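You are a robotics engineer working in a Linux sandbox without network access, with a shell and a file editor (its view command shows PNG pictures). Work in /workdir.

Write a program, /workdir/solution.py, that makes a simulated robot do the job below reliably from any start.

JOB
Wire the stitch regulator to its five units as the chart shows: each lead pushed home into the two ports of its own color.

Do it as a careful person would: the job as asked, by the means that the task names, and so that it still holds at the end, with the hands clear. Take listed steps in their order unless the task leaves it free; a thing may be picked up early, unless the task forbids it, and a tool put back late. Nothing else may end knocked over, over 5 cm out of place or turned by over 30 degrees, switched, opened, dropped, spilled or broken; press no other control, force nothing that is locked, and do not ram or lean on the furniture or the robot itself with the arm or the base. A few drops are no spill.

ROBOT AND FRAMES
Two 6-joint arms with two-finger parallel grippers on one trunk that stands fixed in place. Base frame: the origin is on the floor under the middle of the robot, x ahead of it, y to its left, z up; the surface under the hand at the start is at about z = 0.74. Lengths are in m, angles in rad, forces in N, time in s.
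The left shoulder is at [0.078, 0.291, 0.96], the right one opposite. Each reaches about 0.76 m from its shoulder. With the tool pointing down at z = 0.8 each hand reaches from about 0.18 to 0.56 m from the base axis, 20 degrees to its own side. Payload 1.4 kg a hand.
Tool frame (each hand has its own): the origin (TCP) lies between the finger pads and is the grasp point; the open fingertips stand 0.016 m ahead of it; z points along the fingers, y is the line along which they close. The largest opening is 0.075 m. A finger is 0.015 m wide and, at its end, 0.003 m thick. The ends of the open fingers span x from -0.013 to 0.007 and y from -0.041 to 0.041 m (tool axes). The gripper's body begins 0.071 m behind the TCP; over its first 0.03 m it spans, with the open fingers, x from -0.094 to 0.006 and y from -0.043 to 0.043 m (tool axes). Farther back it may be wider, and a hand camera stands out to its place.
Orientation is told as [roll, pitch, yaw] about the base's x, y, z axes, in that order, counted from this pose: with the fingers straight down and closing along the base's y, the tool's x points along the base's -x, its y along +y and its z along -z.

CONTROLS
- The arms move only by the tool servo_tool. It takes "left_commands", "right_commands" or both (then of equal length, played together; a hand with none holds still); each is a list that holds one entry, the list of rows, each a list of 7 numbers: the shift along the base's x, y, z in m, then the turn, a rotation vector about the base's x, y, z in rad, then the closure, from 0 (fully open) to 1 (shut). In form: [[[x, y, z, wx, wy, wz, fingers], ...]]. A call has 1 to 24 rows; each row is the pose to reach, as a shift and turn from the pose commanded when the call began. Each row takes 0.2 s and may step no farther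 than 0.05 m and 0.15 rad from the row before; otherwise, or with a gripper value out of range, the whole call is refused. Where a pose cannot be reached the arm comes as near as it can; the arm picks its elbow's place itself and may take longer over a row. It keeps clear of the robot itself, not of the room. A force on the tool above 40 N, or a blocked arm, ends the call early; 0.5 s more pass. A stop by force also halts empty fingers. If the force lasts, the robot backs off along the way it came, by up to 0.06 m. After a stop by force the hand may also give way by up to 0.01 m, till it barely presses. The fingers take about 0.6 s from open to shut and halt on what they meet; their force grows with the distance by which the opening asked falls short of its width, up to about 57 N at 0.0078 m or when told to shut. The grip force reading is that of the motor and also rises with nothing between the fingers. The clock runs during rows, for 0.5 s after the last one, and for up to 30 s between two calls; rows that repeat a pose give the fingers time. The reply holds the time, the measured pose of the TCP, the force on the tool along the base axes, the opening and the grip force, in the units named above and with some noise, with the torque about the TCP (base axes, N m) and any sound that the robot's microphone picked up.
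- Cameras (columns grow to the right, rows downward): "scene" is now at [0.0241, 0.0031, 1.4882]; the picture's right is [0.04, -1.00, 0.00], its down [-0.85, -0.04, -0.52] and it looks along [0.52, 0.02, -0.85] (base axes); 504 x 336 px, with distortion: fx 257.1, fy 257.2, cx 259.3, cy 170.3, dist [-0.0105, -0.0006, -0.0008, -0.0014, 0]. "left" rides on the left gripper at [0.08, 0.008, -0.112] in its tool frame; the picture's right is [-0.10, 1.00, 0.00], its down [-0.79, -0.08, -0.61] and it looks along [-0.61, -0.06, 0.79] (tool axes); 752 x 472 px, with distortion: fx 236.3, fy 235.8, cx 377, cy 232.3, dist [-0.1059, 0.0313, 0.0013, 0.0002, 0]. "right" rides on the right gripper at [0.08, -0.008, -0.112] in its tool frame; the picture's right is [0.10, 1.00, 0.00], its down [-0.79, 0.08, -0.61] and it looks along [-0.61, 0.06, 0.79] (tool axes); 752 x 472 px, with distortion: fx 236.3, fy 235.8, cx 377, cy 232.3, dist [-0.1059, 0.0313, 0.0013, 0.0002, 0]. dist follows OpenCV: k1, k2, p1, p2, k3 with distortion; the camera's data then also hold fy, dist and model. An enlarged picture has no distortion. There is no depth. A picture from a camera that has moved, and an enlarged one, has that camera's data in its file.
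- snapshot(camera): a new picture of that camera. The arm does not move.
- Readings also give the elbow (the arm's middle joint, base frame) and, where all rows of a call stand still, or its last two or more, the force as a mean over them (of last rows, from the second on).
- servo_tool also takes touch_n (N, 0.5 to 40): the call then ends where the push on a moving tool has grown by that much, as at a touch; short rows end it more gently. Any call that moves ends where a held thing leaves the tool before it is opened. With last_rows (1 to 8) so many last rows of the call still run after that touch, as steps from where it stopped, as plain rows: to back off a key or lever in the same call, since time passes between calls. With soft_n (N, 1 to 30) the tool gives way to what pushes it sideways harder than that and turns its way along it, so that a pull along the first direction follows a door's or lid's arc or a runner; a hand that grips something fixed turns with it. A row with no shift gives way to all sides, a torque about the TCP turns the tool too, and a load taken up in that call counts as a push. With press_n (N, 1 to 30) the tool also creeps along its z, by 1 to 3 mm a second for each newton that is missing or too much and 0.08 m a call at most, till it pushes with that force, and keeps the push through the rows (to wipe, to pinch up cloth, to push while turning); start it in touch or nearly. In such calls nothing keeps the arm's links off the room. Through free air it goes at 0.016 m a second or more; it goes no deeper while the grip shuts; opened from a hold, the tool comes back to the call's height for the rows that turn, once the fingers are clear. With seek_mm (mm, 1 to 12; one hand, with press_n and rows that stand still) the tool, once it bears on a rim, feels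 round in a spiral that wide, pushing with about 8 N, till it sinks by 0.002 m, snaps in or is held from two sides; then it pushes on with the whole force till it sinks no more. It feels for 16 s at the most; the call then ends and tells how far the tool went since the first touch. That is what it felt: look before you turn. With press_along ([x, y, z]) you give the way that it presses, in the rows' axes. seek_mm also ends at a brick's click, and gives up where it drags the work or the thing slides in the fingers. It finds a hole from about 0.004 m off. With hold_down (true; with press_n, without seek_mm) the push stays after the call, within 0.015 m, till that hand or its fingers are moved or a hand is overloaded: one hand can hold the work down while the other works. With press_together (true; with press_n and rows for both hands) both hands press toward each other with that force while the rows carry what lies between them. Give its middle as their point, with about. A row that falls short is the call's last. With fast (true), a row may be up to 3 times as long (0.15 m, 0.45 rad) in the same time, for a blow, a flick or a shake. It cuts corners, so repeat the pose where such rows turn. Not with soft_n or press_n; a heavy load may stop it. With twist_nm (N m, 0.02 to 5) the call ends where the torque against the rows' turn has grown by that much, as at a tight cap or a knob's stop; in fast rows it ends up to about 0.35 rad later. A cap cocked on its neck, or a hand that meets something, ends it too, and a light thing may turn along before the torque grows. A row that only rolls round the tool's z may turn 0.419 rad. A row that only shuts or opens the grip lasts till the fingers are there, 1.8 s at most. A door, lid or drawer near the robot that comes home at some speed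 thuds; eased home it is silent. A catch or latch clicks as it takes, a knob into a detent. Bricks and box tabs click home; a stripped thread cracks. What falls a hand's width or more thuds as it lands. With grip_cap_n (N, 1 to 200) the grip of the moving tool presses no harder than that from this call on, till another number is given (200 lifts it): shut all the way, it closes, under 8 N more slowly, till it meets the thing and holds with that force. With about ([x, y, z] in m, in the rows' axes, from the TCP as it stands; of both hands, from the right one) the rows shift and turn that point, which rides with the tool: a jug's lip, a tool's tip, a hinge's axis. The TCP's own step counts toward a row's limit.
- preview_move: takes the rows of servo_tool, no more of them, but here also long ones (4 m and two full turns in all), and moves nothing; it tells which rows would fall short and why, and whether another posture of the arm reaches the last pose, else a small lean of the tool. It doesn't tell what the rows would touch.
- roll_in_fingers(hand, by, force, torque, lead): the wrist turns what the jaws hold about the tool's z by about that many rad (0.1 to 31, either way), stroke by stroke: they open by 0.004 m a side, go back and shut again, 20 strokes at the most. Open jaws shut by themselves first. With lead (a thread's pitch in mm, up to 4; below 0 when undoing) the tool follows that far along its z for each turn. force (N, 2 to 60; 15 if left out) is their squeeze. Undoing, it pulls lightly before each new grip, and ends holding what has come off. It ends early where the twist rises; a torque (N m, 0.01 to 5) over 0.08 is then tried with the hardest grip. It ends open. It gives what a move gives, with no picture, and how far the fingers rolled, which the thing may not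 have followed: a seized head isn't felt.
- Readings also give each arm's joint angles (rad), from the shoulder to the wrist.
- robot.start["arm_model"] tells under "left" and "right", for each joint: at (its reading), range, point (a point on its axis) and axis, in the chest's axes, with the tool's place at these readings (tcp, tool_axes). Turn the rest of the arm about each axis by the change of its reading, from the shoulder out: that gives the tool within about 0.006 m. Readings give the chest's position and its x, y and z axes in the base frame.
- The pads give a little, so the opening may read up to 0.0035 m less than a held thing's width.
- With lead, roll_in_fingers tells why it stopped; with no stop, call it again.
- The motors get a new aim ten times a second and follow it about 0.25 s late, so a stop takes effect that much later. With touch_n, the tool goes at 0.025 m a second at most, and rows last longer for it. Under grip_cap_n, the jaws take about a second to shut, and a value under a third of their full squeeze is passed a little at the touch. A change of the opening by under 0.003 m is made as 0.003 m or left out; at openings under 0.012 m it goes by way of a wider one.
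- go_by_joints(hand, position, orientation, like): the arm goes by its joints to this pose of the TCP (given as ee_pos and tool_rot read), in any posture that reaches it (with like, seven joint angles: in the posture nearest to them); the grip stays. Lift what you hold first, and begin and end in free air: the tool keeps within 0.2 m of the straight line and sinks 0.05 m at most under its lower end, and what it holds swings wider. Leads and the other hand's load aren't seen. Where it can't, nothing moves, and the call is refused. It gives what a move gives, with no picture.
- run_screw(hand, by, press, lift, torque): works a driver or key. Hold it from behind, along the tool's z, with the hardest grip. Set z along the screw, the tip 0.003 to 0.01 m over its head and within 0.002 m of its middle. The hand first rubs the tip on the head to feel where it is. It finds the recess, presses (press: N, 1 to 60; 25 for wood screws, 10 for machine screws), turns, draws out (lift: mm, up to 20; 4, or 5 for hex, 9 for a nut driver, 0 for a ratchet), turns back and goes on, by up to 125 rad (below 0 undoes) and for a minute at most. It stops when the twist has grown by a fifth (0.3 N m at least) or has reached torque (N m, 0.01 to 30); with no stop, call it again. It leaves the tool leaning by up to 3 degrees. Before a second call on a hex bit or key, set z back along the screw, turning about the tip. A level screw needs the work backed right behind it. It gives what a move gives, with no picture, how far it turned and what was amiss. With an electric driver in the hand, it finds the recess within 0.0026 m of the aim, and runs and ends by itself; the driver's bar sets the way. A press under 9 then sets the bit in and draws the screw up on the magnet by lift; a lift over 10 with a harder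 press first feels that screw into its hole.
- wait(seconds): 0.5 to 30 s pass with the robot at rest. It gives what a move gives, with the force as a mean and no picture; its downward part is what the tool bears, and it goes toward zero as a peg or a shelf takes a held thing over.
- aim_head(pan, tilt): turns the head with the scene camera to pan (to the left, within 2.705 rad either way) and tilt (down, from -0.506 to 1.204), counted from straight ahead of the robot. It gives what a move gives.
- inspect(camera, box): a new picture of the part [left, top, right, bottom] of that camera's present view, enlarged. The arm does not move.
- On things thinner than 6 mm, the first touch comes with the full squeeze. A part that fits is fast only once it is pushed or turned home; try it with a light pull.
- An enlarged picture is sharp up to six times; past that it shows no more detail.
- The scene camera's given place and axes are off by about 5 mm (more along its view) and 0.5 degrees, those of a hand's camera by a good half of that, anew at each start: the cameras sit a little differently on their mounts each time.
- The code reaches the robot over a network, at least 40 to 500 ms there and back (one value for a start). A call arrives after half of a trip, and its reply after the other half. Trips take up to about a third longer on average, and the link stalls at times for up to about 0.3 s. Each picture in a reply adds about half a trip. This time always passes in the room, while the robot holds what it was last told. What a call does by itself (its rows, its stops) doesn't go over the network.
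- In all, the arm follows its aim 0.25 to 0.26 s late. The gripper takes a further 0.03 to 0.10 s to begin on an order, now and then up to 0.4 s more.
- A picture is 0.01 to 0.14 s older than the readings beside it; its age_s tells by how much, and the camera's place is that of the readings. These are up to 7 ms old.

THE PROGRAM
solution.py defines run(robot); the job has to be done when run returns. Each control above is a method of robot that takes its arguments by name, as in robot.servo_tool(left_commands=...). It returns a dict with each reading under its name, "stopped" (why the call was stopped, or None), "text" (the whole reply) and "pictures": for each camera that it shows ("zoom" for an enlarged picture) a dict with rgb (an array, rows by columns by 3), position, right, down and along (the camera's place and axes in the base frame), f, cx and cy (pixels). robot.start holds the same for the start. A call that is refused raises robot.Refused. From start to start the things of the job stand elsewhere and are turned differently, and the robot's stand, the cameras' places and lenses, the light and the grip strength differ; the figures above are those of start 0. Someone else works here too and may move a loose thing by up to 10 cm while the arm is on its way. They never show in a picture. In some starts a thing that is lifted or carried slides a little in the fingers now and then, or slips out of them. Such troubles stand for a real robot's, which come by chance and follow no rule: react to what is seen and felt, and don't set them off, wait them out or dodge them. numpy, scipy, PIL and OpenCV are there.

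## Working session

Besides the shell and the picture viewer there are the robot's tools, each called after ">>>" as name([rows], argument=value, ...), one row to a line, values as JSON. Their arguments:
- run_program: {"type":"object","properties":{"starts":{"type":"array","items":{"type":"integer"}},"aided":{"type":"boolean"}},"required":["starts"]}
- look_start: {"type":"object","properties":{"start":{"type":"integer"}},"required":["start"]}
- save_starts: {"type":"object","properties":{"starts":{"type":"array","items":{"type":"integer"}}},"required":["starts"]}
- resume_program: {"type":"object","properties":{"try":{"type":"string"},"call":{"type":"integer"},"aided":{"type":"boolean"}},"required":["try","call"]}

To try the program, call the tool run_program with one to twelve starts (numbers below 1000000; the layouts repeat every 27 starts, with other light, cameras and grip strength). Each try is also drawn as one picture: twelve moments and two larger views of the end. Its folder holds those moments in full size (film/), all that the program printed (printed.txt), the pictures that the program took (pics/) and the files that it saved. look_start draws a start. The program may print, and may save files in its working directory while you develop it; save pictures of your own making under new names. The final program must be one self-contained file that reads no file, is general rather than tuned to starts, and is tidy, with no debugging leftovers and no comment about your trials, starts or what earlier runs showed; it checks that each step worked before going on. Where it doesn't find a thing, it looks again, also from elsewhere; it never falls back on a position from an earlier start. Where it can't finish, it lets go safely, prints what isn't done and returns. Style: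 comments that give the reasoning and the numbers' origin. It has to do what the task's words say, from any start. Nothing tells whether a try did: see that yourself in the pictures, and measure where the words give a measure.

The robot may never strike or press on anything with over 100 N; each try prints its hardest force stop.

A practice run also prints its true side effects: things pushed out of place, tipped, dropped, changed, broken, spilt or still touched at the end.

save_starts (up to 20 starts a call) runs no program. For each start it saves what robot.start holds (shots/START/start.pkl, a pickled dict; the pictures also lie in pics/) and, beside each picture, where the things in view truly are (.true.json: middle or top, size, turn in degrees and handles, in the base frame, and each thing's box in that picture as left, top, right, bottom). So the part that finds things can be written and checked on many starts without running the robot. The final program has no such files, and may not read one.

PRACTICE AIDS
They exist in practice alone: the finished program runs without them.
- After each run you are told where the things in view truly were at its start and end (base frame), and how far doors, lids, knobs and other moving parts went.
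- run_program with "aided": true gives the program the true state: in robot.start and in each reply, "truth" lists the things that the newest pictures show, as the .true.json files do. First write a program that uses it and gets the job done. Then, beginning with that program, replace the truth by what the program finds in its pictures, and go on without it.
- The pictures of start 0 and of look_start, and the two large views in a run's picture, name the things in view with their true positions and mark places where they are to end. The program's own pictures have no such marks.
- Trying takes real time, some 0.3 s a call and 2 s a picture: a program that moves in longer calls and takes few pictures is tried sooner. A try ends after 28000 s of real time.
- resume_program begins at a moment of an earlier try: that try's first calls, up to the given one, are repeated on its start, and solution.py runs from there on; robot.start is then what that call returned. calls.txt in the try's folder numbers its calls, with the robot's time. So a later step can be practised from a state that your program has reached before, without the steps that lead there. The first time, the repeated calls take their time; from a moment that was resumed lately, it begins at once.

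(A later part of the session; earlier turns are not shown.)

```bash
cd /workdir; ls; cmp solution.py sol_054.py && echo same; diff -r src src_054 | head -250
```

```text
__pycache__
an1.py
an10.py
an11.py
an12.py
an13.py
an14.py
an15.py
an16.py
an17.py
an2.py
an3.py
an30.py
an31.py
an32.py
an33.py
an34.py
an35.py
an36.py
an4.py
an40.py
an41.py
an42.py
an43.py
an44.py
an45.py
an46.py
an47.py
an48.py
an49.py
an5.py
an50.py
an51.py
an52.py
an53.py
an54.py
an55.py
an56.py
an57.py
an58.py
an59.py
an6.py
an60.py
an61.py
an62.py
an63.py
an64.py
an65.py
an66.py
an67.py
an68.py
an7.py
an8.py
an9.py
b.sh
ba.py
brief.py
dev.py
e1.py
e2.py
ed.py
exp
final.py
fing.pkl
fing2.pkl
kin.py
mont.py
o.png
pics
runs
shots
sol_050.py
sol_054.py
solution.py
src
src_022
src_029
src_030
src_032
src_033
src_035
src_044
src_048
src_049
src_050
src_054
start0
sub.py
t1.py
t2.py
vis0.py
same
diff -r src/a_geo.py src_054/a_geo.py
5d4
<   - fetch a lead back from the table's edge;
diff -r src/c_plug.py src_054/c_plug.py
136,142d135
< def distinct(found):
<     """Pairs (score, pose), best first, less those that are the same plug as a better one."""
<     found = sorted(found, key=lambda item: -item[0])
<     return [(score, plug) for n, (score, plug) in enumerate(found)
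<             if all(np.linalg.norm(plug.p - other.p) > 0.016 for _, other in found[:n])]
< 
< 
181c174,176
<     return distinct(found)
---
>     found.sort(key=lambda item: -item[0])
>     return [item for n, item in enumerate(found)
>             if all(np.linalg.norm(item[1].p - other.p) > 0.016 for _, other in found[:n])]
diff -r src/h_layout.py src_054/h_layout.py
14,15d13
<         self.plugs = {colour: [] for colour in COLOURS}
<         self.seated, self.moved = {}, set()
17,30c15,42
<         # Three pictures show the ports and most of the table. If a plug is missing, three more show its edge.
<         for of_edge in (False, True):
<             for along in (0.33, 0.0, -0.33):
<                 view = head.look(row([TABLE_EDGE + 0.05 if of_edge else -0.13, along * 0.96, -0.04]), zoom)
<                 light = np.maximum(light, np.multiply(*view.warp(view.rgb.max(2), plane(xs, ys, TABLE + 0.004))))
<                 for colour in COLOURS:
<                     cover, seen = from_above(view, colour, xs, ys, TABLE + 0.004, dark=0.52)
<                     self.cover[colour] = np.maximum(self.cover[colour], cover * seen)
<                     self.add_plugs(view, space, colour, along, least)
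<                 for number in () if of_edge else space.filled:
<                     if abs(PORTS[number][1] - along) < 0.165:
<                         self.check_port(view, space, number, head.aimed)
<             if all(len(self.plugs[colour]) >= len(space.empty(colour)) for colour in COLOURS):
<                 break
---
>         self.seated, self.moved = {}, set()
>         found = {colour: [] for colour in COLOURS}
>         for along in (0.33, 0.0, -0.33):
>             view = head.look(row([-0.13, along * 0.96, -0.04]), zoom)
>             low, high = row([TABLE_EDGE, along - 0.18, 0])[:2], row([-0.01, along + 0.18, 0])[:2]
>             for number in space.filled:
>                 if abs(PORTS[number][1] - along) < 0.165:
>                     short, share = self.seated[number] = self.standing_out(view, space, number)
>                     # From the same pose of the head, a plug that has not moved is seen again within 0.7 mm.
>                     if share > 0.5 and short > space.first_seen[number].setdefault(head.aimed, short) + 0.0011:
>                         self.moved.add(number)
>             light = np.maximum(light, np.multiply(*view.warp(view.rgb.max(2), plane(xs, ys, TABLE + 0.004))))
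>             for colour in COLOURS:
>                 cover, seen = from_above(view, colour, xs, ys, TABLE + 0.004, dark=0.52)
>                 self.cover[colour] = np.maximum(self.cover[colour], cover * seen)
>                 plugged = [view.project(space.home(n).p) for n in space.filled if PORTS[n][0] == colour]
>                 for score, plug in find_plugs(view, colour, low, high, 0.00125)[:4]:
>                     plug, share = fit_plug(view, plug, colour, [0.003, 0.003, 0.0005, 0.005, 0.005, 0.12],
>                                            bands=(0.003, 0.002))
>                     # A plug in its port, or a plate, looks like one on the table along the same line of sight.
>                     apart = all(np.linalg.norm(view.project(plug.p) - spot) > 0.024 * view.f[0] for spot in plugged)
>                     if row.inv()(plug.p)[0] < -0.018 and score + share > least and apart:
>                         found[colour].append((score + share, plug))
>         self.plugs = {}
>         for colour, plugs in found.items():
>             plugs.sort(key=lambda item: -item[0])
>             self.plugs[colour] = [(score, plug) for n, (score, plug) in enumerate(plugs)
>                                   if all(np.linalg.norm(plug.p - other.p) > 0.016 for _, other in plugs[:n])]
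38,52c50,52
<     def add_plugs(self, view, space, colour, along, least):
<         """Adds the loose plugs that a picture shows round this place along the row, each plug once."""
<         row, found = space.row, self.plugs[colour]
<         low, high = row([TABLE_EDGE, along - 0.18, 0])[:2], row([-0.01, along + 0.18, 0])[:2]
<         plugged = [view.project(space.home(n).p) for n in space.filled if PORTS[n][0] == colour]
<         for score, plug in find_plugs(view, colour, low, high, 0.00125)[:4]:
<             plug, share = fit_plug(view, plug, colour, [0.003, 0.003, 0.0005, 0.005, 0.005, 0.12], bands=(0.003, 0.002))
<             # A plug in its port, or a plate, looks like one on the table along the same line of sight.
<             apart = all(np.linalg.norm(view.project(plug.p) - spot) > 0.024 * view.f[0] for spot in plugged)
<             if row.inv()(plug.p)[0] < -0.018 and score + share > least and apart:
<                 found.append((score + share, plug))
<         self.plugs[colour] = distinct(found)
< 
<     def check_port(self, view, space, number, head_pose):
<         """Notes how far a port's plug is from home, by the outline of its rear, and the share of that which fits."""
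---
>     @staticmethod
>     def standing_out(view, space, number):
>         """How far a port's plug is from home, by the outline of its rear, and the share of that which fits."""
58,62c58
<         short = -space.home(number).inv()(plug.p)[0]
<         self.seated[number] = short, share
<         # From the same pose of the head, a plug that has not moved is seen again within 0.7 mm.
<         if share > 0.5 and short > space.first_seen[number].setdefault(head_pose, short) + 0.0011:
<             self.moved.add(number)
---
>         return -space.home(number).inv()(plug.p)[0], share
88,91d83
< 
<     def at_edge(self, colour):
<         """Whether a lead comes within 30 mm of the table's edge. The maps begin 20 mm before that."""
<         return self.cover[colour][:, int(0.025 / self.STEP):int(0.05 / self.STEP)].max() > 0.5
diff -r src/i_plan.py src_054/i_plan.py
12,14c12,13
< # taking it anew once more, or for tipping it over, should it not lie flat. With a high pose, the tool goes
< # by way of that to the spot.
< Step = namedtuple("Step", "cost hand colour plug backward pitch port spot spare high", defaults=[(), None])
---
> # taking it anew once more, or for tipping it over, should it not lie flat.
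> Step = namedtuple("Step", "cost hand colour plug backward pitch port spot spare", defaults=[()])
135,136c134,137
<     def grasps(self, plug):
<         """The ways to take a plug that is only to be moved, as (cost, hand, backward, pitch), cheapest first."""
---
>     def laying(self, layout, colour, plug, loose, avoid=None):
>         """The cheapest step that lays the plug better, and from under the lead to avoid; or None."""
>         port, to_turn, anchor = self.task(colour, plug, loose)
>         sense = np.sign(to_turn)
145,150c146
<         return sorted(grasps, key=lambda grasp: grasp[0])
< 
<     def laying(self, layout, colour, plug, loose, avoid=None):
<         """The cheapest step that lays the plug better, and from under the lead to avoid; or None."""
<         port, to_turn, anchor = self.task(colour, plug, loose)
<         sense, grasps, best = np.sign(to_turn), self.grasps(plug), None
---
>         best = None
161c157
<             for extra, hand, backward, pitch in grasps:
---
>             for extra, hand, backward, pitch in sorted(grasps, key=lambda grasp: grasp[0]):
172,194d167
<     def gathering(self, layout, colour, loose):
<         """For a loose lead with one plug at or over the table's edge, the step that fetches it in; else None.
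<         The other plug is lifted by the lead's length, so that this one lands under it, and is then laid a
<         nearly taut cable away along the row."""
<         row = self.space.row
<         inner = [plug for plug in loose if row.inv()(plug.p)[0] > TABLE_EDGE + 0.025]
<         if len(self.space.empty(colour)) < 2 or len(inner) != 1 or not layout.at_edge(colour):
<             return None
<         plug, lays = inner[0], []
<         for middle, side in itertools.product(np.arange(-0.25, 0.3, 0.05), (1, -1)):
<             landing, spot = [on_table(row([-0.15, middle + 0.13 * way, 0]), row.heading() + 1.3 * way)
<                              for way in (-side, side)]
<             cost = sum(self.crowding(layout, colour, place) + 3 * np.linalg.norm(place.p - plug.p)
<                        for place in (landing, spot))
<             lays.append((cost, aim(landing.p + Z * (CABLE + 0.025), 0, np.radians(40)), spot))
<         lays.sort(key=lambda lay: lay[0])
<         for (cost, high, spot), (_, hand, backward, pitch) in itertools.product(lays, self.grasps(plug)):
<             legs = (grasp_pose(plug, backward, pitch), high), (high, grasp_pose(spot, backward, pitch))
<             if all(self.space.allows(hand, b, 1) and self.space.route(hand, b, CARRY, hand.joints_for(a))
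<                    for a, b in legs):
<                 return Step(cost, hand, colour, plug, backward, pitch, None, spot, high=high)
<         return None
< 
249c222
<             step = self.gathering(layout, colour, loose[colour]) or self.step_for(layout, colour, loose[colour])
---
>             step = self.step_for(layout, colour, loose[colour])
diff -r src/j_skills.py src_054/j_skills.py
483c483
<         if roll and not step.high:
---
>         if roll:
486,487d485
<             if step.high:
<                 self.travel(step.high)
```

```bash
cd /workdir; cat b.sh; ./b.sh exp/dbg.py exp/auto.py exp/seven.py; cat exp/auto.py exp/seven.py; wc -l solution.py sol_054.py; python3 -c "import solution"
```

```text
#!/bin/bash
cd /workdir; cat src/[a-y]_*.py "$@" > solution.py; python3 -m py_compile solution.py

def preset(job):
    r=SPY.snapshot(camera='scene'); job.head.look(); F=[]
    for t in r.get('truth',[]):
        if t['name'].endswith(' plug') and t['centre'][2]>0.775:
            p=job.space.row.inv()(t['centre'])
            n=min(ports_of(t['name'].split()[0]),key=lambda n:abs(PORTS[n][1]-p[1]))
            if p[0]>-0.03 and abs(PORTS[n][1]-p[1])<0.02: F.append(n)
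    note('FILLED',F); [job.space.fill(n,BODY) for n in F]; job.space.snapped|=set(F)

STEPS=7
  2049 solution.py
  1919 sol_054.py
  3968 total
```

```bash
cd /workdir; cat src/k_run.py; sed -n 1,270p src/i_plan.py
```

```text
# ---------------------------------------------------------------------------
# The job
# ---------------------------------------------------------------------------
STEPS = 70                                  # ten plugs at two or three steps each, and as many again for setbacks


class Job:
    def __init__(self, robot):
        self.robot, self.head = robot, Head(robot)
        self.hands = [Hand(robot, name, robot.start["arm_model"][name]) for name in ("left", "right")]
        self.space = self.layout = None
        self.near = []                      # plugs as a hand's camera has seen them since the last change

    def clear_view(self):
        for hand in self.hands:
            with suppress(Setback):
                hand.follow(hand.path(park_pose(hand)) or hand.swing(park_pose(hand), hand.q))

    def find_row(self):
        for number in range(len(HEAD_POSES)):
            self.head.aim(number)
            row = self.head.find_row()
            if row:
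                return row
        raise Setback("the row of ports was not found")

    def survey(self, look):
        """Looks the table over and returns the loose plugs by colour. Later looks are taken with the head
        turned otherwise, and accept fainter plugs."""
        self.head.aim(look)
        layout = self.layout = Layout(self.head, self.space, least=1.1 - 0.08 * look)
        loose = {}
        for colour in COLOURS:
            plugs = layout.plugs[colour]
            # A plug has been pulled out if its port shows none and one too many lies clearly on the table.
            clearly = sum(score > 1.5 for score, _ in plugs)
            for number in self.space.filled & set(ports_of(colour)):
                if layout.seated[number][1] < 0.4 and clearly > len(self.space.empty(colour)):
                    self.space.vacate(number)
            loose[colour] = [next((seen for seen in self.near[::-1] if np.linalg.norm(seen.p - plug.p) < 0.008
                                   and abs(wrap(seen.heading() - plug.heading())) < 0.3), plug)
                             for _, plug in plugs[:len(self.space.empty(colour))]]
        note_layout(self.space.row, layout, loose)  #DBG
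        return loose

    def choose(self, planner):
        """The next step, or None if all is done or nothing more can be done."""
        for look in range(5):
            loose = self.survey(look)
            step = planner.pushing(self.layout) or planner.next_step(self.layout, loose, look < 2)
            if step or len(self.space.filled) == len(PORTS):
                return step
        return None

    def work(self):
        self.clear_view()
        self.space = Space(self.find_row())
        note("row", fmt(self.space.row))  #DBG
        preset(self)  #DBG
        workers = {hand: Worker(hand, self.space) for hand in self.hands}
        for worker in workers.values():
            with suppress(Setback):             # a hand that fails here tries again before each of its steps
                worker.prepare()
            worker.withdraw()
        planner = Planner(self.hands, self.space)
        for _ in range(STEPS):
            step = self.choose(planner)
            if step is None:
                return
            note_step(self.space.row, step, locals())  #DBG
            worker = workers[step.hand]
            planner.tried.append(step)
            try:
                worker.do(step)
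                self.near = []
                if step.port in self.space.filled:
                    planner.failures[step.colour] = 0
            except (Setback, self.robot.Refused) as setback:
                note("SETBACK", setback)  #DBG
                print(f"Setback with the {step.colour} lead: {setback}")
                planner.failures[step.colour] += 1
                if worker.seen:
                    self.near.append(on_table(worker.seen.p, worker.seen.heading()))
            finally:
                worker.withdraw()
        self.survey(0)

    def undone(self):
        """What is left to do, in words."""
        if self.layout is None:
            return ["no lead is plugged in"]
        short = self.layout.not_home(self.space)
        return [f"the {colour} lead is not home in {'the regulator' if abs(along) < 0.12 else 'its unit'}"
                for number, (colour, along) in enumerate(PORTS) if number not in self.space.filled or number in short]


def run(robot):
    job = Job(robot)
    try:
        job.work()
    except (Setback, robot.Refused) as reason:
        print("Stopped:", reason)
    undone = job.undone()
    print("Not done: " + "; ".join(undone) + "." if undone else "All ten plugs are home.")


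# ---------------------------------------------------------------------------
# What to do next. The plugs lie with their tips toward the robot, and a wrist rolls only 120 degrees
# either way. So most plugs are first taken backward, laid down pointing sideways, and taken anew.
# ---------------------------------------------------------------------------
CABLE = 0.31                                # length of a cable between its plugs
CARRY = PORT_Z + 0.03                       # at this height a held plug passes over those that are in
HOVER = 0.04                                # from so far above its grasp, a hand first looks at a plug
# A grasp of a plug, and the port to push it into or the spot to lay it on. With both, it is set down on that
# spot on its way to the port and taken anew with the pitch for plugging in. The spare spots serve for
# taking it anew once more, or for tipping it over, should it not lie flat. With a high pose, the tool goes
# by way of that to the spot.
Step = namedtuple("Step", "cost hand colour plug backward pitch port spot spare high", defaults=[(), None])


def direction(start, end):
    return np.arctan2(*(end - start)[1::-1])


class Planner:
    """Picks the cheapest step. Costs are rough and count in steps: a plain one costs about 1, and one that
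    risks catching another lead several."""

    def __init__(self, hands, space):
        self.hands, self.space = hands, space
        self.tried = []                     # the steps so far: a plug that still lies as it did asks for another way
        self.failures = Counter()           # by colour: the setbacks since its last plug went home
        self.current = None                 # the colour in work
        self.clearings = Counter()          # by colour: how many plugs were moved out of its way
        # What it costs each hand to serve each port: an arm pushes best straight ahead.
        self.serves = {}
        for hand, n in itertools.product(hands, range(len(PORTS))):
            q = hand.joints_for(grasp_pose(space.home(n), False, PLUGGING_PITCH[n]))
            if hand.room(q) > 0.15 and abs(q[0]) < np.radians(48):
                self.serves[hand, n] = (q[0] / np.radians(35)) ** 2

    def under_lead(self, colour, point):
        """Whether a point lies where a lead will hang between its ports (half an ellipse), or so near
        that the fingers would not get by."""
        a, b = (PORTS[n][1] for n in ports_of(colour))
        depth = 0.43 * np.sqrt(CABLE ** 2 - (a - b) ** 2)
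        x, y, _ = self.space.row.inv()(point)
        return np.hypot((y - (a + b) / 2) / (abs(a - b) / 2 + 0.045), min(x + 0.05, 0) / (depth + 0.015)) < 1

    def task(self, colour, plug, loose):
        """The plug's port, the turn that brings it there without a loop in the cable, and the point
        from which the cable leads to it."""
        row, ports = self.space.row, ports_of(colour)
        empty = self.space.empty(colour)
        others = [other for other in loose if other is not plug]
        if len(empty) == 1:
            port, = empty
            first = self.space.port(sum(ports) - port)
            end, anchor = first([-0.04, 0, 0]), first([-0.08, 0, 0])
            to_left = port == ports[0]
        else:
            # Each plug turns away from the other, which gets the port that is nearer to it.
            other = others[0] if others else plug @ level([-0.2, 0, 0], np.pi)
            port = max(empty, key=lambda n: np.linalg.norm(self.space.port(n).p - other.p))
            end, anchor = other.p, other([-0.07, 0, 0])
            anchor = anchor - row.R[:, 0] * max(row.inv()(anchor)[0] + 0.03, 0)
            to_left = np.sin(direction(end, plug.p) - row.heading()) > 0
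        chord = (direction(end, plug.p) - row.heading()) % (2 * np.pi)
        heading = chord + wrap(plug.heading() - row.heading() - chord)
        return port, (0 if to_left else 2 * np.pi) - heading, anchor

    def in_vain(self, plug):
        """The steps that found the plug as it lies now, within 22 mm or 13 degrees."""
        return [step for step in self.tried if np.linalg.norm((step.plug - plug) * [1, 1, 1, 0, 0, 0.1]) < 0.022]

    def penalty(self, hand, plug, backward):
        return sum(1.5 if step.hand is hand and step.backward == backward else 0.5 for step in self.in_vain(plug))

    def gets_to(self, hand, plug, backward, pitch):
        return self.space.route(hand, grasp_pose(plug, backward, pitch).shifted(Z * HOVER), CARRY + HOVER) is not None

    def pluggings(self, colour, plug, port):
        """The grasps from which a hand can go on to the port, as steps, cheapest first. More upright
        fingers reach plugs that are turned 35 degrees farther, but have to take them anew on the way."""
        way = 3 * np.linalg.norm(self.space.port(port).p - plug.p)
        steps = [Step(self.serves[hand, port] + way + self.penalty(hand, plug, False) + 0.9 * (pitch < 0.5),
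                      hand, colour, plug, False, pitch, port, None)
                 for hand in self.hands for pitch in (PLUGGING_PITCH[port], *np.radians([20, 3, -12, -25]))
                 if (hand, port) in self.serves and abs(wrap(plug.heading() - direction(hand.points[0], plug.p))) < 2.3]
        return (step for step in sorted(steps, key=lambda step: step.cost)
                if self.space.allows(step.hand, grasp_pose(plug, False, step.pitch), 1))

    def crowding(self, layout, colour, spot):
        """What it costs to lay a plug on a spot where other leads lie, or under one that is finished."""
        finished = [lead for lead in COLOURS if not self.space.empty(lead)]
        return 25 * layout.clutter(colour, spot, 0.036, 0.027) + sum(self.under_lead(lead, spot.p) for lead in finished)

    def plugging(self, layout, colour, plug, port):
        """The cheapest step that ends with the plug in its port, or None."""
        row, end = self.space.row, self.space.port(port)([-0.10, 0, 0])
        spots, parts, shifts = [], (0, 0.25, 0.5, 0.75, 1), (0, -0.03, 0.03)
        for part, dx, dy, turned in itertools.product(parts, shifts, shifts, parts[1:]):
            place = plug.p + part * (end - plug.p) + row.R @ [dx, dy, 0]
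            spot = on_table(place, plug.heading() - turned * wrap(plug.heading() - row.heading()))
            if TABLE_EDGE + 0.045 < row.inv()(spot.p)[0] < -0.07:
                cost = self.crowding(layout, colour, spot) + 0.2 * turned + 6 * np.linalg.norm(spot.p - plug.p)
                spots.append((cost, spot))
        spots.sort(key=lambda item: item[0])
        for step in self.pluggings(colour, plug, port):
            if not self.gets_to(step.hand, plug, False, step.pitch):
                continue
            if step.pitch == PLUGGING_PITCH[port]:
                return step
            for cost, spot in spots:
                if all(self.space.allows(step.hand, grasp_pose(spot, False, pitch), 1)
                       for pitch in (PLUGGING_PITCH[port], step.pitch)):
                    return step._replace(cost=step.cost + cost, spot=spot)
        return None

    def spots(self, layout, colour, plug, to_turn, anchor, avoid=None):
        """Where the plug could be laid, as (cost, pose, turn left to do), cheapest first. The cable is
        springy: a plug stays as it is laid only if it points away from the anchor on a nearly taut cable.
        Where it has sprung back from before, it would do so again."""
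        row, sense = self.space.row, np.sign(to_turn)
        sprung = [step.spot.p for step in self.in_vain(plug) if step.port is None]
        spots = []
        for left, bend, reach in itertools.product(np.radians(np.arange(30, max(np.degrees(abs(to_turn)), 170), 15)),
                                                   np.radians([-20, 0, 15, 30, 45, 60]), (0.10, 0.14, 0.18, 0.22)):
            heading = row.heading() - sense * left
            place = level(anchor, heading - sense * bend)([reach, 0, 0])
            spot = on_table(place, heading)
            if not TABLE_EDGE + 0.045 < row.inv()(spot.p)[0] < -0.07 or avoid and self.under_lead(avoid, spot.p):
                continue
            cost = (bend / np.radians(55)) ** 2 + ((reach - 0.22) / 0.11) ** 2 + 0.4 * left
            cost += sum(3 * np.exp(-np.sum((spot.p - p) ** 2) / 0.04 ** 2) for p in sprung)
            spots.append((cost + self.crowding(layout, colour, spot), spot, left))
        return sorted(spots, key=lambda item: item[0])

    def grasps(self, plug):
        """The ways to take a plug that is only to be moved, as (cost, hand, backward, pitch), cheapest first."""
        for margin in (1, 0.3):
            grasps = [(self.penalty(hand, plug, backward) + 1 - margin, hand, backward, pitch)
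                      for hand in self.hands for backward in (True, False)
                      for pitch in np.radians([15, 3, 25, -12, 35, 42, -25])
                      if self.space.allows(hand, grasp_pose(plug, backward, pitch), margin)
                      and self.gets_to(hand, plug, backward, pitch)]
            if grasps:
                break
        return sorted(grasps, key=lambda grasp: grasp[0])

    def laying(self, layout, colour, plug, loose, avoid=None):
        """The cheapest step that lays the plug better, and from under the lead to avoid; or None."""
        port, to_turn, anchor = self.task(colour, plug, loose)
        sense, grasps, best = np.sign(to_turn), self.grasps(plug), None
        for cost, spot, left in self.spots(layout, colour, plug, to_turn, anchor, avoid) if grasps else []:
            if best and cost >= best.cost:
                break
            # It should be fit to be plugged in from there, though the cable swings it back by up to 33 degrees.
            following = [left + swing < 3 and
                         next(self.pluggings(colour, level(spot.p, spot.heading() - sense * swing), port), None)
                         for swing in np.radians([5, 20, 33])]
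            if not any(following) and not avoid and left > abs(to_turn) - 0.9:
                continue
            cost += np.mean([step.cost if step else 2.5 + left for step in following])
            for extra, hand, backward, pitch in grasps:
                if best and cost + extra >= best.cost:
                    break
                # The wrist has to roll the way that the plug is to turn.
                yaw = wrap(plug.heading() + np.pi * backward) + to_turn - sense * left
                goal = grasp_pose(spot, backward, pitch)
                if abs(yaw) < np.pi and self.space.allows(hand, goal, 1) and self.space.route(
                        hand, goal, CARRY, hand.joints_for(grasp_pose(plug, backward, pitch))):
                    best = Step(cost + extra, hand, colour, plug, backward, pitch, None, spot)
        return best and best._replace(cost=best.cost + 1.5)

    def gathering(self, layout, colour, loose):
        """For a loose lead with one plug at or over the table's edge, the step that fetches it in; else None.
        The other plug is lifted by the lead's length, so that this one lands under it, and is then laid a
        nearly taut cable away along the row."""
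        row = self.space.row
        inner = [plug for plug in loose if row.inv()(plug.p)[0] > TABLE_EDGE + 0.025]
        if len(self.space.empty(colour)) < 2 or len(inner) != 1 or not layout.at_edge(colour):
            return None
        plug, lays = inner[0], []
        for middle, side in itertools.product(np.arange(-0.25, 0.3, 0.05), (1, -1)):
            landing, spot = [on_table(row([-0.15, middle + 0.13 * way, 0]), row.heading() + 1.3 * way)
                             for way in (-side, side)]
            cost = sum(self.crowding(layout, colour, place) + 3 * np.linalg.norm(place.p - plug.p)
                       for place in (landing, spot))
            lays.append((cost, aim(landing.p + Z * (CABLE + 0.025), 0, np.radians(40)), spot))
        lays.sort(key=lambda lay: lay[0])
        for (cost, high, spot), (_, hand, backward, pitch) in itertools.product(lays, self.grasps(plug)):
            legs = (grasp_pose(plug, backward, pitch), high), (high, grasp_pose(spot, backward, pitch))
            if all(self.space.allows(hand, b, 1) and self.space.route(hand, b, CARRY, hand.joints_for(a))
                   for a, b in legs):
                return Step(cost, hand, colour, plug, backward, pitch, None, spot, high=high)
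        return None

    def step_for(self, layout, colour, loose):
        steps = []
        for plug in loose:
            port, to_turn, _ = self.task(colour, plug, loose)
            # A lead that has cost many steps is let go the other way round too, which leaves a loop in it.
            stubborn = sum(step.colour == colour for step in self.tried) > 9
            step = self.plugging(layout, colour, plug, port) if abs(to_turn) < np.pi or stubborn else None
            if not step or step.cost > 2.5:
                steps.append(self.laying(layout, colour, plug, loose))
            steps.append(step)
        # Fingers that come down on another lead would catch it, and so would a plug that is lifted from under one.
        steps = [step._replace(cost=step.cost + 10 * layout.clutter(colour, step.plug, 0.018, 0.021)
                               + 4 * layout.pinned(colour, step.plug)) for step in steps if step]
        return min(steps, key=lambda step: step.cost, default=None)

    def with_spare_spots(self, layout, step, loose):
        """They turn the plug about as the step would, and lie well back from the table's edge: a plug that
        is tipped over tumbles by up to 80 mm."""
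        _, to_turn, anchor = self.task(step.colour, step.plug, loose[step.colour])
        return step._replace(spare=[spot for _, spot, _ in self.spots(layout, step.colour, step.plug, to_turn, anchor)
                                    if self.space.row.inv()(spot.p)[0] > TABLE_EDGE + 0.12
                                    and abs(wrap(spot.heading() - (step.spot or step.plug).heading())) < 1.3])

    def pushing(self, layout):
        """The step for a plug that stands in its port but is not home, or None."""
        pushes = self.space.pushes
        for number in sorted(layout.not_home(self.space), key=pushes.__getitem__):
            hands = [hand for hand in self.hands if (hand, number) in self.serves]
            hands.sort(key=lambda hand: self.serves[hand, number])
            if hands and pushes[number] < 5:
                hand = hands[pushes[number] // 2 % len(hands)]
                pushes[number] += 1
                plug = self.space.home(number, max(layout.seated[number][0], 0))
                return Step(0, hand, PORTS[number][0], plug, False, PLUGGING_PITCH[number], number, None)
        return None

    def next_step(self, layout, loose, insist=False):
        """A lead that is begun is finished first, and one that lies on another before that one. Else the one
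        that would bury the fewest plugs comes next, and those plugs are moved out beforehand. With insist,
        no other lead is turned to while one is half done. After four setbacks a lead waits for the others,
        since it may be one of them that is in its way."""
        def buried(colour):
            return [(other, plug) for other in COLOURS for plug in loose[other]
                    if other != colour and self.under_lead(colour, plug.p)]

        def rank(colour):
            covered = [np.exp(-min(np.linalg.norm(spot - plug.p[:2]) for plug in loose[colour]) / 0.08)
                       for upper, lower, spot in layout.crossings if lower == colour and loose[upper]]
            begun = (colour in half_done) + (colour == self.current)
            hindrance = len(buried(colour)) + 2.5 * bool(covered) + 5 * max(covered, default=0)
            return self.failures[colour] // 4, hindrance - 4 * begun, -max(plug.p[0] for plug in loose[colour])

        half_done = [colour for colour in COLOURS if len(self.space.empty(colour)) == 1 and self.failures[colour] < 4]
        for colour in sorted((colour for colour in insist and half_done or COLOURS if loose[colour]), key=rank):
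            step = self.gathering(layout, colour, loose[colour]) or self.step_for(layout, colour, loose[colour])
            if not step:
                continue
            self.current = colour
            for other, plug in buried(colour) if self.clearings[colour] < 3 else []:
                free = layout.pinned(other, plug) < 0.4
                clearing = free and self.laying(layout, other, plug, loose[other], avoid=colour)
                if clearing:
                    self.clearings[colour] += 1
                    step = clearing
                    break
            return self.with_spare_spots(layout, step, loose)
        return None
```

>>> resume_program(try="056_start1025", call=577, aided=true)

```text
start 1025: the program ran to its end; ended at 1130 s after 176 calls; force stops 1, the hardest at 40 N; side effects: none; picture: runs/057_start1025/film.png
truly, at the start (base frame, m): black lead middle [0.461, 0.33, 0.743]; black plug middle [0.373, 0.398, 0.747], turned 105.0 degrees; black plug middle [0.395, 0.317, 0.747], turned 105.0 degrees; yellow lead middle [0.446, 0.15, 0.743]; yellow plug middle [0.341, 0.178, 0.747], turned 102.0 degrees; yellow plug middle [0.358, 0.096, 0.747], turned 102.0 degrees; green lead middle [0.471, -0.068, 0.744]; green plug middle [0.426, -0.063, 0.747], turned 68.0 degrees; green plug middle [0.395, -0.141, 0.747], turned 68.0 degrees; blue lead middle [0.417, -0.052, 0.743]; blue plug middle [0.315, -0.016, 0.747], turned 93.0 degrees; blue plug middle [0.32, -0.1, 0.747], turned 93.0 degrees; red lead middle [0.452, -0.336, 0.743]; red plug middle [0.353, -0.332, 0.747], turned 97.0 degrees; red plug middle [0.364, -0.416, 0.747], turned 97.0 degrees
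truly, at the end (base frame, m): black lead middle [0.449, 0.214, 0.76]; black plug middle [0.48, 0.335, 0.782], turned -90.0 degrees; black plug middle [0.48, 0.1, 0.782], turned -90.0 degrees; yellow lead middle [0.461, 0.151, 0.76]; yellow plug middle [0.481, 0.254, 0.782], turned -88.0 degrees; yellow plug middle [0.482, 0.05, 0.782], turned -90.0 degrees; green lead middle [0.396, 0.065, 0.762]; green plug middle [0.481, 0.0, 0.782], turned -90.0 degrees; green plug middle [0.481, 0.178, 0.782], turned -90.0 degrees; blue lead middle [0.218, -0.156, 0.668]; blue plug middle [0.32, -0.093, 0.749], turned -152.0 degrees; red lead middle [0.411, -0.214, 0.761]; red plug middle [0.49, -0.1, 0.782], turned -90.0 degrees; red plug middle [0.49, -0.315, 0.782], turned -90.0 degrees; quilting thread cone middle [0.425, 0.55, 0.79], turned -90.0 degrees
Not done: the blue lead is not home in the regulator; the blue lead is not home in its unit.
calls 176 clock 1125.5
```

```bash
cd /workdir; cat runs/057_start1025/notes.txt | cut -c1-220 | head -150
```

```text
6 row [489.3   3.  782. ] [0.  0.  0.1]
8 FILLED [0, 3, 1, 4, 5, 2, 7, 9]
12 left fingers [-1.8  1.1  1.3] [-0.1 -0.   0.1] 1.0
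14   sight [ 0  8  8  0  8  5  4  6 15  0] [4.9 2.3 0.8] [0.3 0.9 1.9]
16   sight [ 0 12 11  2 10 10  7  8  9  0] [1.6 0.9 6.1] [ 0.4  1.  -0. ]
18   sight [ 0 10  1  1 11 11  3  0  0  0] [-0.3 -1.3 -0.6] [-0.   0.  -0.3]
23 right fingers [ 1.4 -0.8 -3. ] [-0.2 -0.   0.2] 0.9
25   sight [ 0  5  6  0  5  7 15  6 16 11] [-0.3 11.   7.1] [ 1.7 -3.5 -1.7]
27   sight [ 0  2  6  0  4 11 16  7 16  0] [-1.8 -0.4 -4.1] [ 0.1 -0.9 -0.2]
29   sight [ 0  0  0  0  8 11 16 11 16  2] [-0.8  1.   0.1] [ 0.2 -0.1  0.3]
36 LAYOUT t=913 blu:(-190,-209 331)1.4 blu>bla gre>bla bla>yel bla>yel gre>yel
36 SEATED 0:-1.6/0.9 1:0.2/0.8 2:-0.3/0.9 3:-1.0/0.9 4:0.3/0.9 5:-0.3/1.0 7:0.1/0.8 9:0.5/0.8
36 STEP 0.8 right blue (-190,-209 331) A 15 -> (-150,-70 74) 
39   see blue [-191.  -204.9  -32.2] [ 89.4   1.9 -28.4] 0.96 err [-5.  5.  1.] 90
41   see blue [-190.  -205.3  -32.4] [ 89.6   0.4 -28.5] 0.9 err [-4.  4.  1.] 90
43   see blue [-190.  -205.   -31.5] [ 90.1   0.7 -27.7] 0.85 err [-4.  5.  1.] 90
43   grasp miss [-0.8 -0.9 -1.6] [-0.2  0.   1.5]
44   width 0.014 held [-6.6  0.  12.6] [180.  -15.3 180. ] seen [-6.6  1.1 12.6] [-89.5 -15.3 179.4]
56 LAYOUT t=942 blu:(-172,-96 32)1.4 blu>bla blu>bla gre>bla bla>yel bla>yel gre>yel
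56 SEATED 0:-1.7/0.9 1:0.3/0.8 2:-0.4/0.9 3:-1.0/0.9 4:0.3/0.9 5:-0.4/0.9 7:0.0/0.9 9:0.5/0.8
56 STEP 0.9 right blue (-172,-96 32) A 15 -> (-150,-70 74) 
59   see blue [-174.4  -90.7  -32. ] [89.1  0.8 34.3] 0.97 err [-6.  6.  1.] -73
61   see blue [-172.1  -89.6  -34.1] [89.4 -5.4 34. ] 0.91 err [-4.  7. -1.] -73
63   see blue [-172.7  -90.1  -32.3] [90.1 -1.7 34.5] 0.94 err [-4.  7.  1.] -72
63   grasp miss [-1.2  0.1 -3.2] [ 1.  -0.6  4.5]
64   width 0.014 held [-6.5  0.  11.6] [180.  -16.9 180. ] seen [-6.5  0.  11.6] [-89.7 -16.9 179.5]
76 LAYOUT t=972 blu:(-172,-96 33)1.4 blu>bla gre>bla bla>yel bla>yel gre>yel
76 SEATED 0:-1.6/0.8 1:0.3/0.8 2:-0.6/1.0 3:-1.0/0.8 4:0.3/0.9 5:-0.3/1.0 7:0.0/0.8 9:0.5/0.8
76 STEP 0.9 right blue (-172,-96 33) A 15 -> (-150,-70 74) 
79   see blue [-174.5  -91.1  -31.6] [89.8  1.6 34.9] 0.93 err [-6.  7.  1.] -60
81   see blue [-172.6  -90.   -33.4] [90.2 -3.4 35. ] 0.97 err [-4.  8. -0.] -60
83   see blue [-172.1  -89.3  -33.2] [89.9 -2.6 35.3] 0.8 err [-4.  9. -0.] -60
83   grasp miss [-2.3  1.3 -1.6] [ 1.4 -0.4  0.3]
84   width 0.014 held [-7.8 -0.  13.2] [180.  -14.1 180. ] seen [-7.8 -1.3 13.2] [-90.3 -14.1 179.8]
96 LAYOUT t=1003 blu:(-172,-95 33)1.4 blu>bla blu>bla gre>bla bla>yel bla>yel gre>yel
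96 SEATED 0:-1.6/0.9 1:0.3/0.8 2:-0.2/0.9 3:-0.9/0.8 4:0.3/0.9 5:-0.4/0.9 7:0.1/0.8 9:0.5/0.8
96 STEP 0.9 right blue (-172,-95 33) A 15 -> (-150,-70 74) 
99   see blue [-174.1  -89.7  -32.5] [88.9 -0.2 35.1] 0.94 err [-6.  7.  0.] -60
101   see blue [-172.5  -89.   -34. ] [89.5 -5.3 34.8] 0.89 err [-4.  8. -1.] -60
103   see blue [-172.3  -89.3  -32.7] [89.3 -3.1 35.3] 0.88 err [-4.  8.  0.] -60
103   grasp miss [-1.8  0.5 -1.8] [ 0.4 -0.7  0.8]
104   width 0.014 held [-7.1 -0.  13.1] [180.  -15.5 180. ] seen [-7.1 -0.3 13.1] [-90.4 -15.5 179.1]
116 LAYOUT t=1034 blu:(-172,-96 33)1.4 blu>bla blu>bla gre>bla bla>yel bla>yel gre>yel
116 SEATED 0:-1.6/0.9 1:0.3/0.8 2:-0.4/0.9 3:-0.9/0.8 4:0.3/0.8 5:-0.3/1.0 7:0.0/0.9 9:0.5/0.8
116 STEP 0.9 right blue (-172,-96 33) A 15 -> (-150,-70 74) 
119   see blue [-174.2  -91.2  -32.2] [88.9 -0.  35. ] 0.97 err [-6.  7.  1.] 24
121   see blue [-172.4  -89.6  -33.9] [89.2 -4.9 34.9] 0.94 err [-4.  8. -1.] 24
123   see blue [-172.5  -90.6  -32.3] [89.9 -2.2 35.4] 0.83 err [-4.  7.  1.] 24
123   grasp miss [-2.5  1.2 -3. ] [0.9 0.1 6.3]
124   width 0.0143 held [-8.  -0.  12.1] [180.  -15.9 180. ] seen [-8.  -1.1 12.1] [-90.  -15.9 179.5]
136 LAYOUT t=1064 blu:(-173,-94 34)1.4 blu>bla blu>bla gre>bla bla>yel bla>yel gre>yel
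136 SEATED 0:-1.6/1.0 1:0.3/0.8 2:-0.7/1.0 3:-0.9/0.8 4:0.3/0.9 5:-0.3/0.9 7:0.1/0.8 9:0.5/0.8
136 STEP 0.9 right blue (-173,-94 34) A 15 -> (-150,-70 74) 
139   see blue [-175.6  -89.9  -31.2] [90.   1.8 36.5] 0.98 err [-6.  6.  2.] 70
141   see blue [-174.   -88.8  -32.8] [90.4 -2.6 36.4] 0.94 err [-5.  7.  0.] 69
143   see blue [-174.2  -89.1  -32.1] [90.3 -1.6 36.4] 0.91 err [-5.  7.  1.] 70
143   grasp miss [ 0.2  0.2 -1. ] [0.1 0.  1. ]
144   width 0.014 held [-5.1 -0.  13.1] [180.  -14.3 180. ] seen [-5.1 -0.1 13.1] [ -89.4  -14.3 -180. ]
156 LAYOUT t=1095 blu:(-172,-95 33)1.4 blu>bla gre>bla bla>yel bla>yel gre>yel
156 SEATED 0:-1.7/0.9 1:0.2/0.8 2:-0.2/0.9 3:-1.0/0.8 4:0.3/0.9 5:-0.4/0.9 7:0.0/0.8 9:0.5/0.8
156 STEP 0.9 right blue (-172,-95 33) A 15 -> (-150,-70 74) 
159   see blue [-174.4  -91.4  -30.9] [89.6  3.9 35.8] 0.96 err [-6.  5.  2.] 123
161   see blue [-173.8  -90.3  -31.9] [89.7 -0.5 35.2] 0.9 err [-5.  7.  1.] 122
163   see blue [-172.   -89.3  -33.2] [90.2 -3.8 35.9] 0.91 err [-4.  8. -0.] 123
163   grasp miss [-4.8  0.3  0.4] [-0.2 -0.5  1.9]
164   width 0.014 held [-10.5  -0.   15.4] [180.  -10.8 180. ] seen [-10.5  -0.2  15.4] [-89.7 -10.8 179.6]
176 LAYOUT t=1126 blu:(-173,-92 36)1.4 blu>bla blu>bla gre>bla bla>yel bla>yel gre>yel
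176 SEATED 0:-1.6/0.9 1:0.3/0.8 2:-0.3/1.0 3:-1.0/0.8 4:0.3/0.9 5:-0.3/0.9 7:0.0/0.8 9:0.5/0.8
```

View /workdir/runs/057_start1025/film.png

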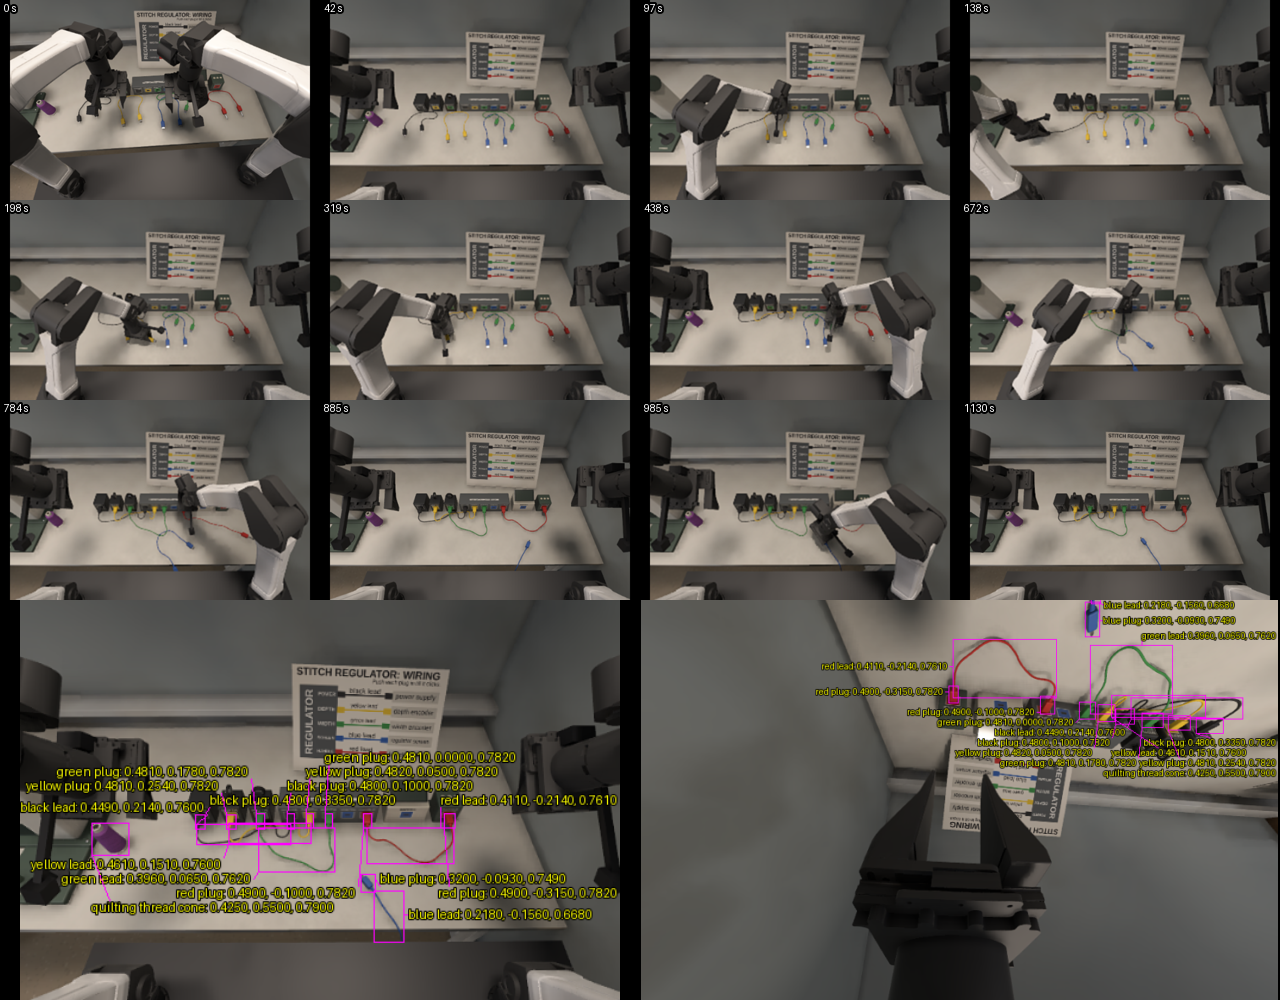

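```bash
cd /workdir; sed -n 620,640p runs/057_start1025/calls.txt | cut -c1-260; ls runs/057_start1025/film runs/057_start1025/pics | head -80; sed -n 440,520p src/j_skills.py
```

```text
620 926.1 s inspect
621 927.5 s servo_tool
622 930.5 s servo_tool
623 934.3 s servo_tool
624 935.9 s servo_tool
625 937.1 s servo_tool
626 938.7 s servo_tool
627 942.3 s servo_tool
628 942.3 s inspect
629 943.4 s inspect
630 944.8 s inspect
631 945.4 s inspect
632 945.9 s inspect
633 946.4 s inspect
634 948.8 s go_by_joints
635 952.0 s servo_tool
636 952.1 s inspect
637 954.3 s servo_tool
638 954.4 s inspect
639 956.1 s servo_tool
640 956.2 s inspect
runs/057_start1025/film:
00_0s.png
01_42s.png
02_97s.png
03_138s.png
04_198s.png
05_319s.png
06_438s.png
07_672s.png
08_784s.png
09_885s.png
10_985s.png
11_1130s.png

runs/057_start1025/pics:
635_scene.json
635_scene.png
636_zoom.json
636_zoom.png
637_zoom.json
637_zoom.png
638_scene.json
638_scene.png
639_scene.json
639_scene.png
642_left.json
642_left.png
643_zoom.json
643_zoom.png
645_left.json
645_left.png
647_left.json
647_left.png
649_left.json
649_left.png
653_right.json
653_right.png
654_zoom.json
654_zoom.png
656_right.json
656_right.png
658_right.json
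658_right.png
660_right.json
660_right.png
662_zoom.json
662_zoom.png
663_zoom.json
663_zoom.png
664_zoom.json
664_zoom.png
665_zoom.json
665_zoom.png
666_zoom.json
666_zoom.png
667_zoom.json
667_zoom.png
670_zoom.json
670_zoom.png
672_zoom.json
672_zoom.png
674_zoom.json
674_zoom.png
683_zoom.json
683_zoom.png
684_zoom.json
684_zoom.png
685_zoom.json
685_zoom.png
686_zoom.json
686_zoom.png
687_zoom.json
687_zoom.png
688_zoom.json
688_zoom.png
691_zoom.json
691_zoom.png
693_zoom.json
693_zoom.png
695_zoom.json
            last = attempt >= 2
            if not self.sits_well() or self.held_share < (0.55 if last else 0.8):
                if attempt == 3:
                    break
                self.take_anew(self.spot_to_retake(pitch, spots if elsewhere else []), pitch)
                elsewhere = True
                continue
            self.come_before_port()
            if (last or not self.has_slid()) and self.touch_plate() and self.enter() and self.finish(number):
                return
            hand.move(self.tool_at(-0.028, (0, max(self.tip_place()[2], 0.004))), step=0.01)
            self.travel(self.lifted)
            self.measure_hold()
        raise Setback("the plug did not go in")

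    def push_again(self, number, plug):
        """For a plug that stands in its port but is not home. The port tells where it is."""
        hand, goal = self.hand, grasp_pose(plug, False, PLUGGING_PITCH[number])
        hand.opening = GRASP_OPENING
        self.travel(goal.shifted(Z * 0.045 - self.port.R[:, 0] * 0.015), CARRY + 0.04)
        for height in (0.02, 0.007, 0):
            self.sight()
            hand.move(goal.shifted(Z * height), step=0.01)
        try:
            self.close_on(plug, False)
        except Setback:
            if hand.width < BODY[1]:                # there is no plug
                self.space.vacate(number)
            raise
        if number in self.space.snapped:            # it has been home, so nothing is in its way
            self.push_home(number, 3)
            self.release(number)
        elif not self.finish(number):
            raise Setback("the plug did not go in")

    def do(self, step):
        self.colour, self.seen = step.colour, None
        self.port = None if step.port is None else self.space.port(step.port)
        self.prepare()
        if step.port in self.space.filled:
            self.push_again(step.port, step.plug)
            return
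        roll = self.take(step)
        if roll and not step.high:
            self.tip_over(roll, step.spare)
        elif step.port is None:
            if step.high:
                self.travel(step.high)
            self.set_down(step.spot, 0.025)             # the run-up draws the cable straight
            self.let_go(Z * 0.05)
        else:
            if step.spot:
                self.take_anew(step.spot, PLUGGING_PITCH[step.port])
            else:
                self.lift()
            self.plug_in(step.port, step.spare)

    def put_down(self):
        """Sets what is held onto the table, clear of the ports."""
        hand = self.hand
        plug = hand.tool @ self.held
        place = self.row.inv()(plug.p)
        if place[0] > -0.11 and abs(wrap(plug.heading() - self.row.heading())) < 0.5:
            hand.move(hand.tool.shifted(self.row.R[:, 0] * (-0.11 - place[0])), step=0.015, touching=True)
        for short in (0, 0.005, 0.01, 0.02):
            goal = hand.tool.shifted(Z * (TABLE + BODY[2] + short - plug.p[2]))
            if self.space.allows(hand, goal, -0.5):
                hand.move(goal, step=0.015, touching=True)
                return

    def withdraw(self):
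        """From wherever a step ended: lays down what is held, lets go and parks. A stop on the way is
        no reason to stay."""
        hand = self.hand
        with suppress(Setback):
            if self.held and hand.width > 0.008:
                self.put_down()
        with suppress(Setback):
            if hand.opening < GRASP_OPENING:
                self.let_go(Z * 0.05)
        for _ in range(3):
```

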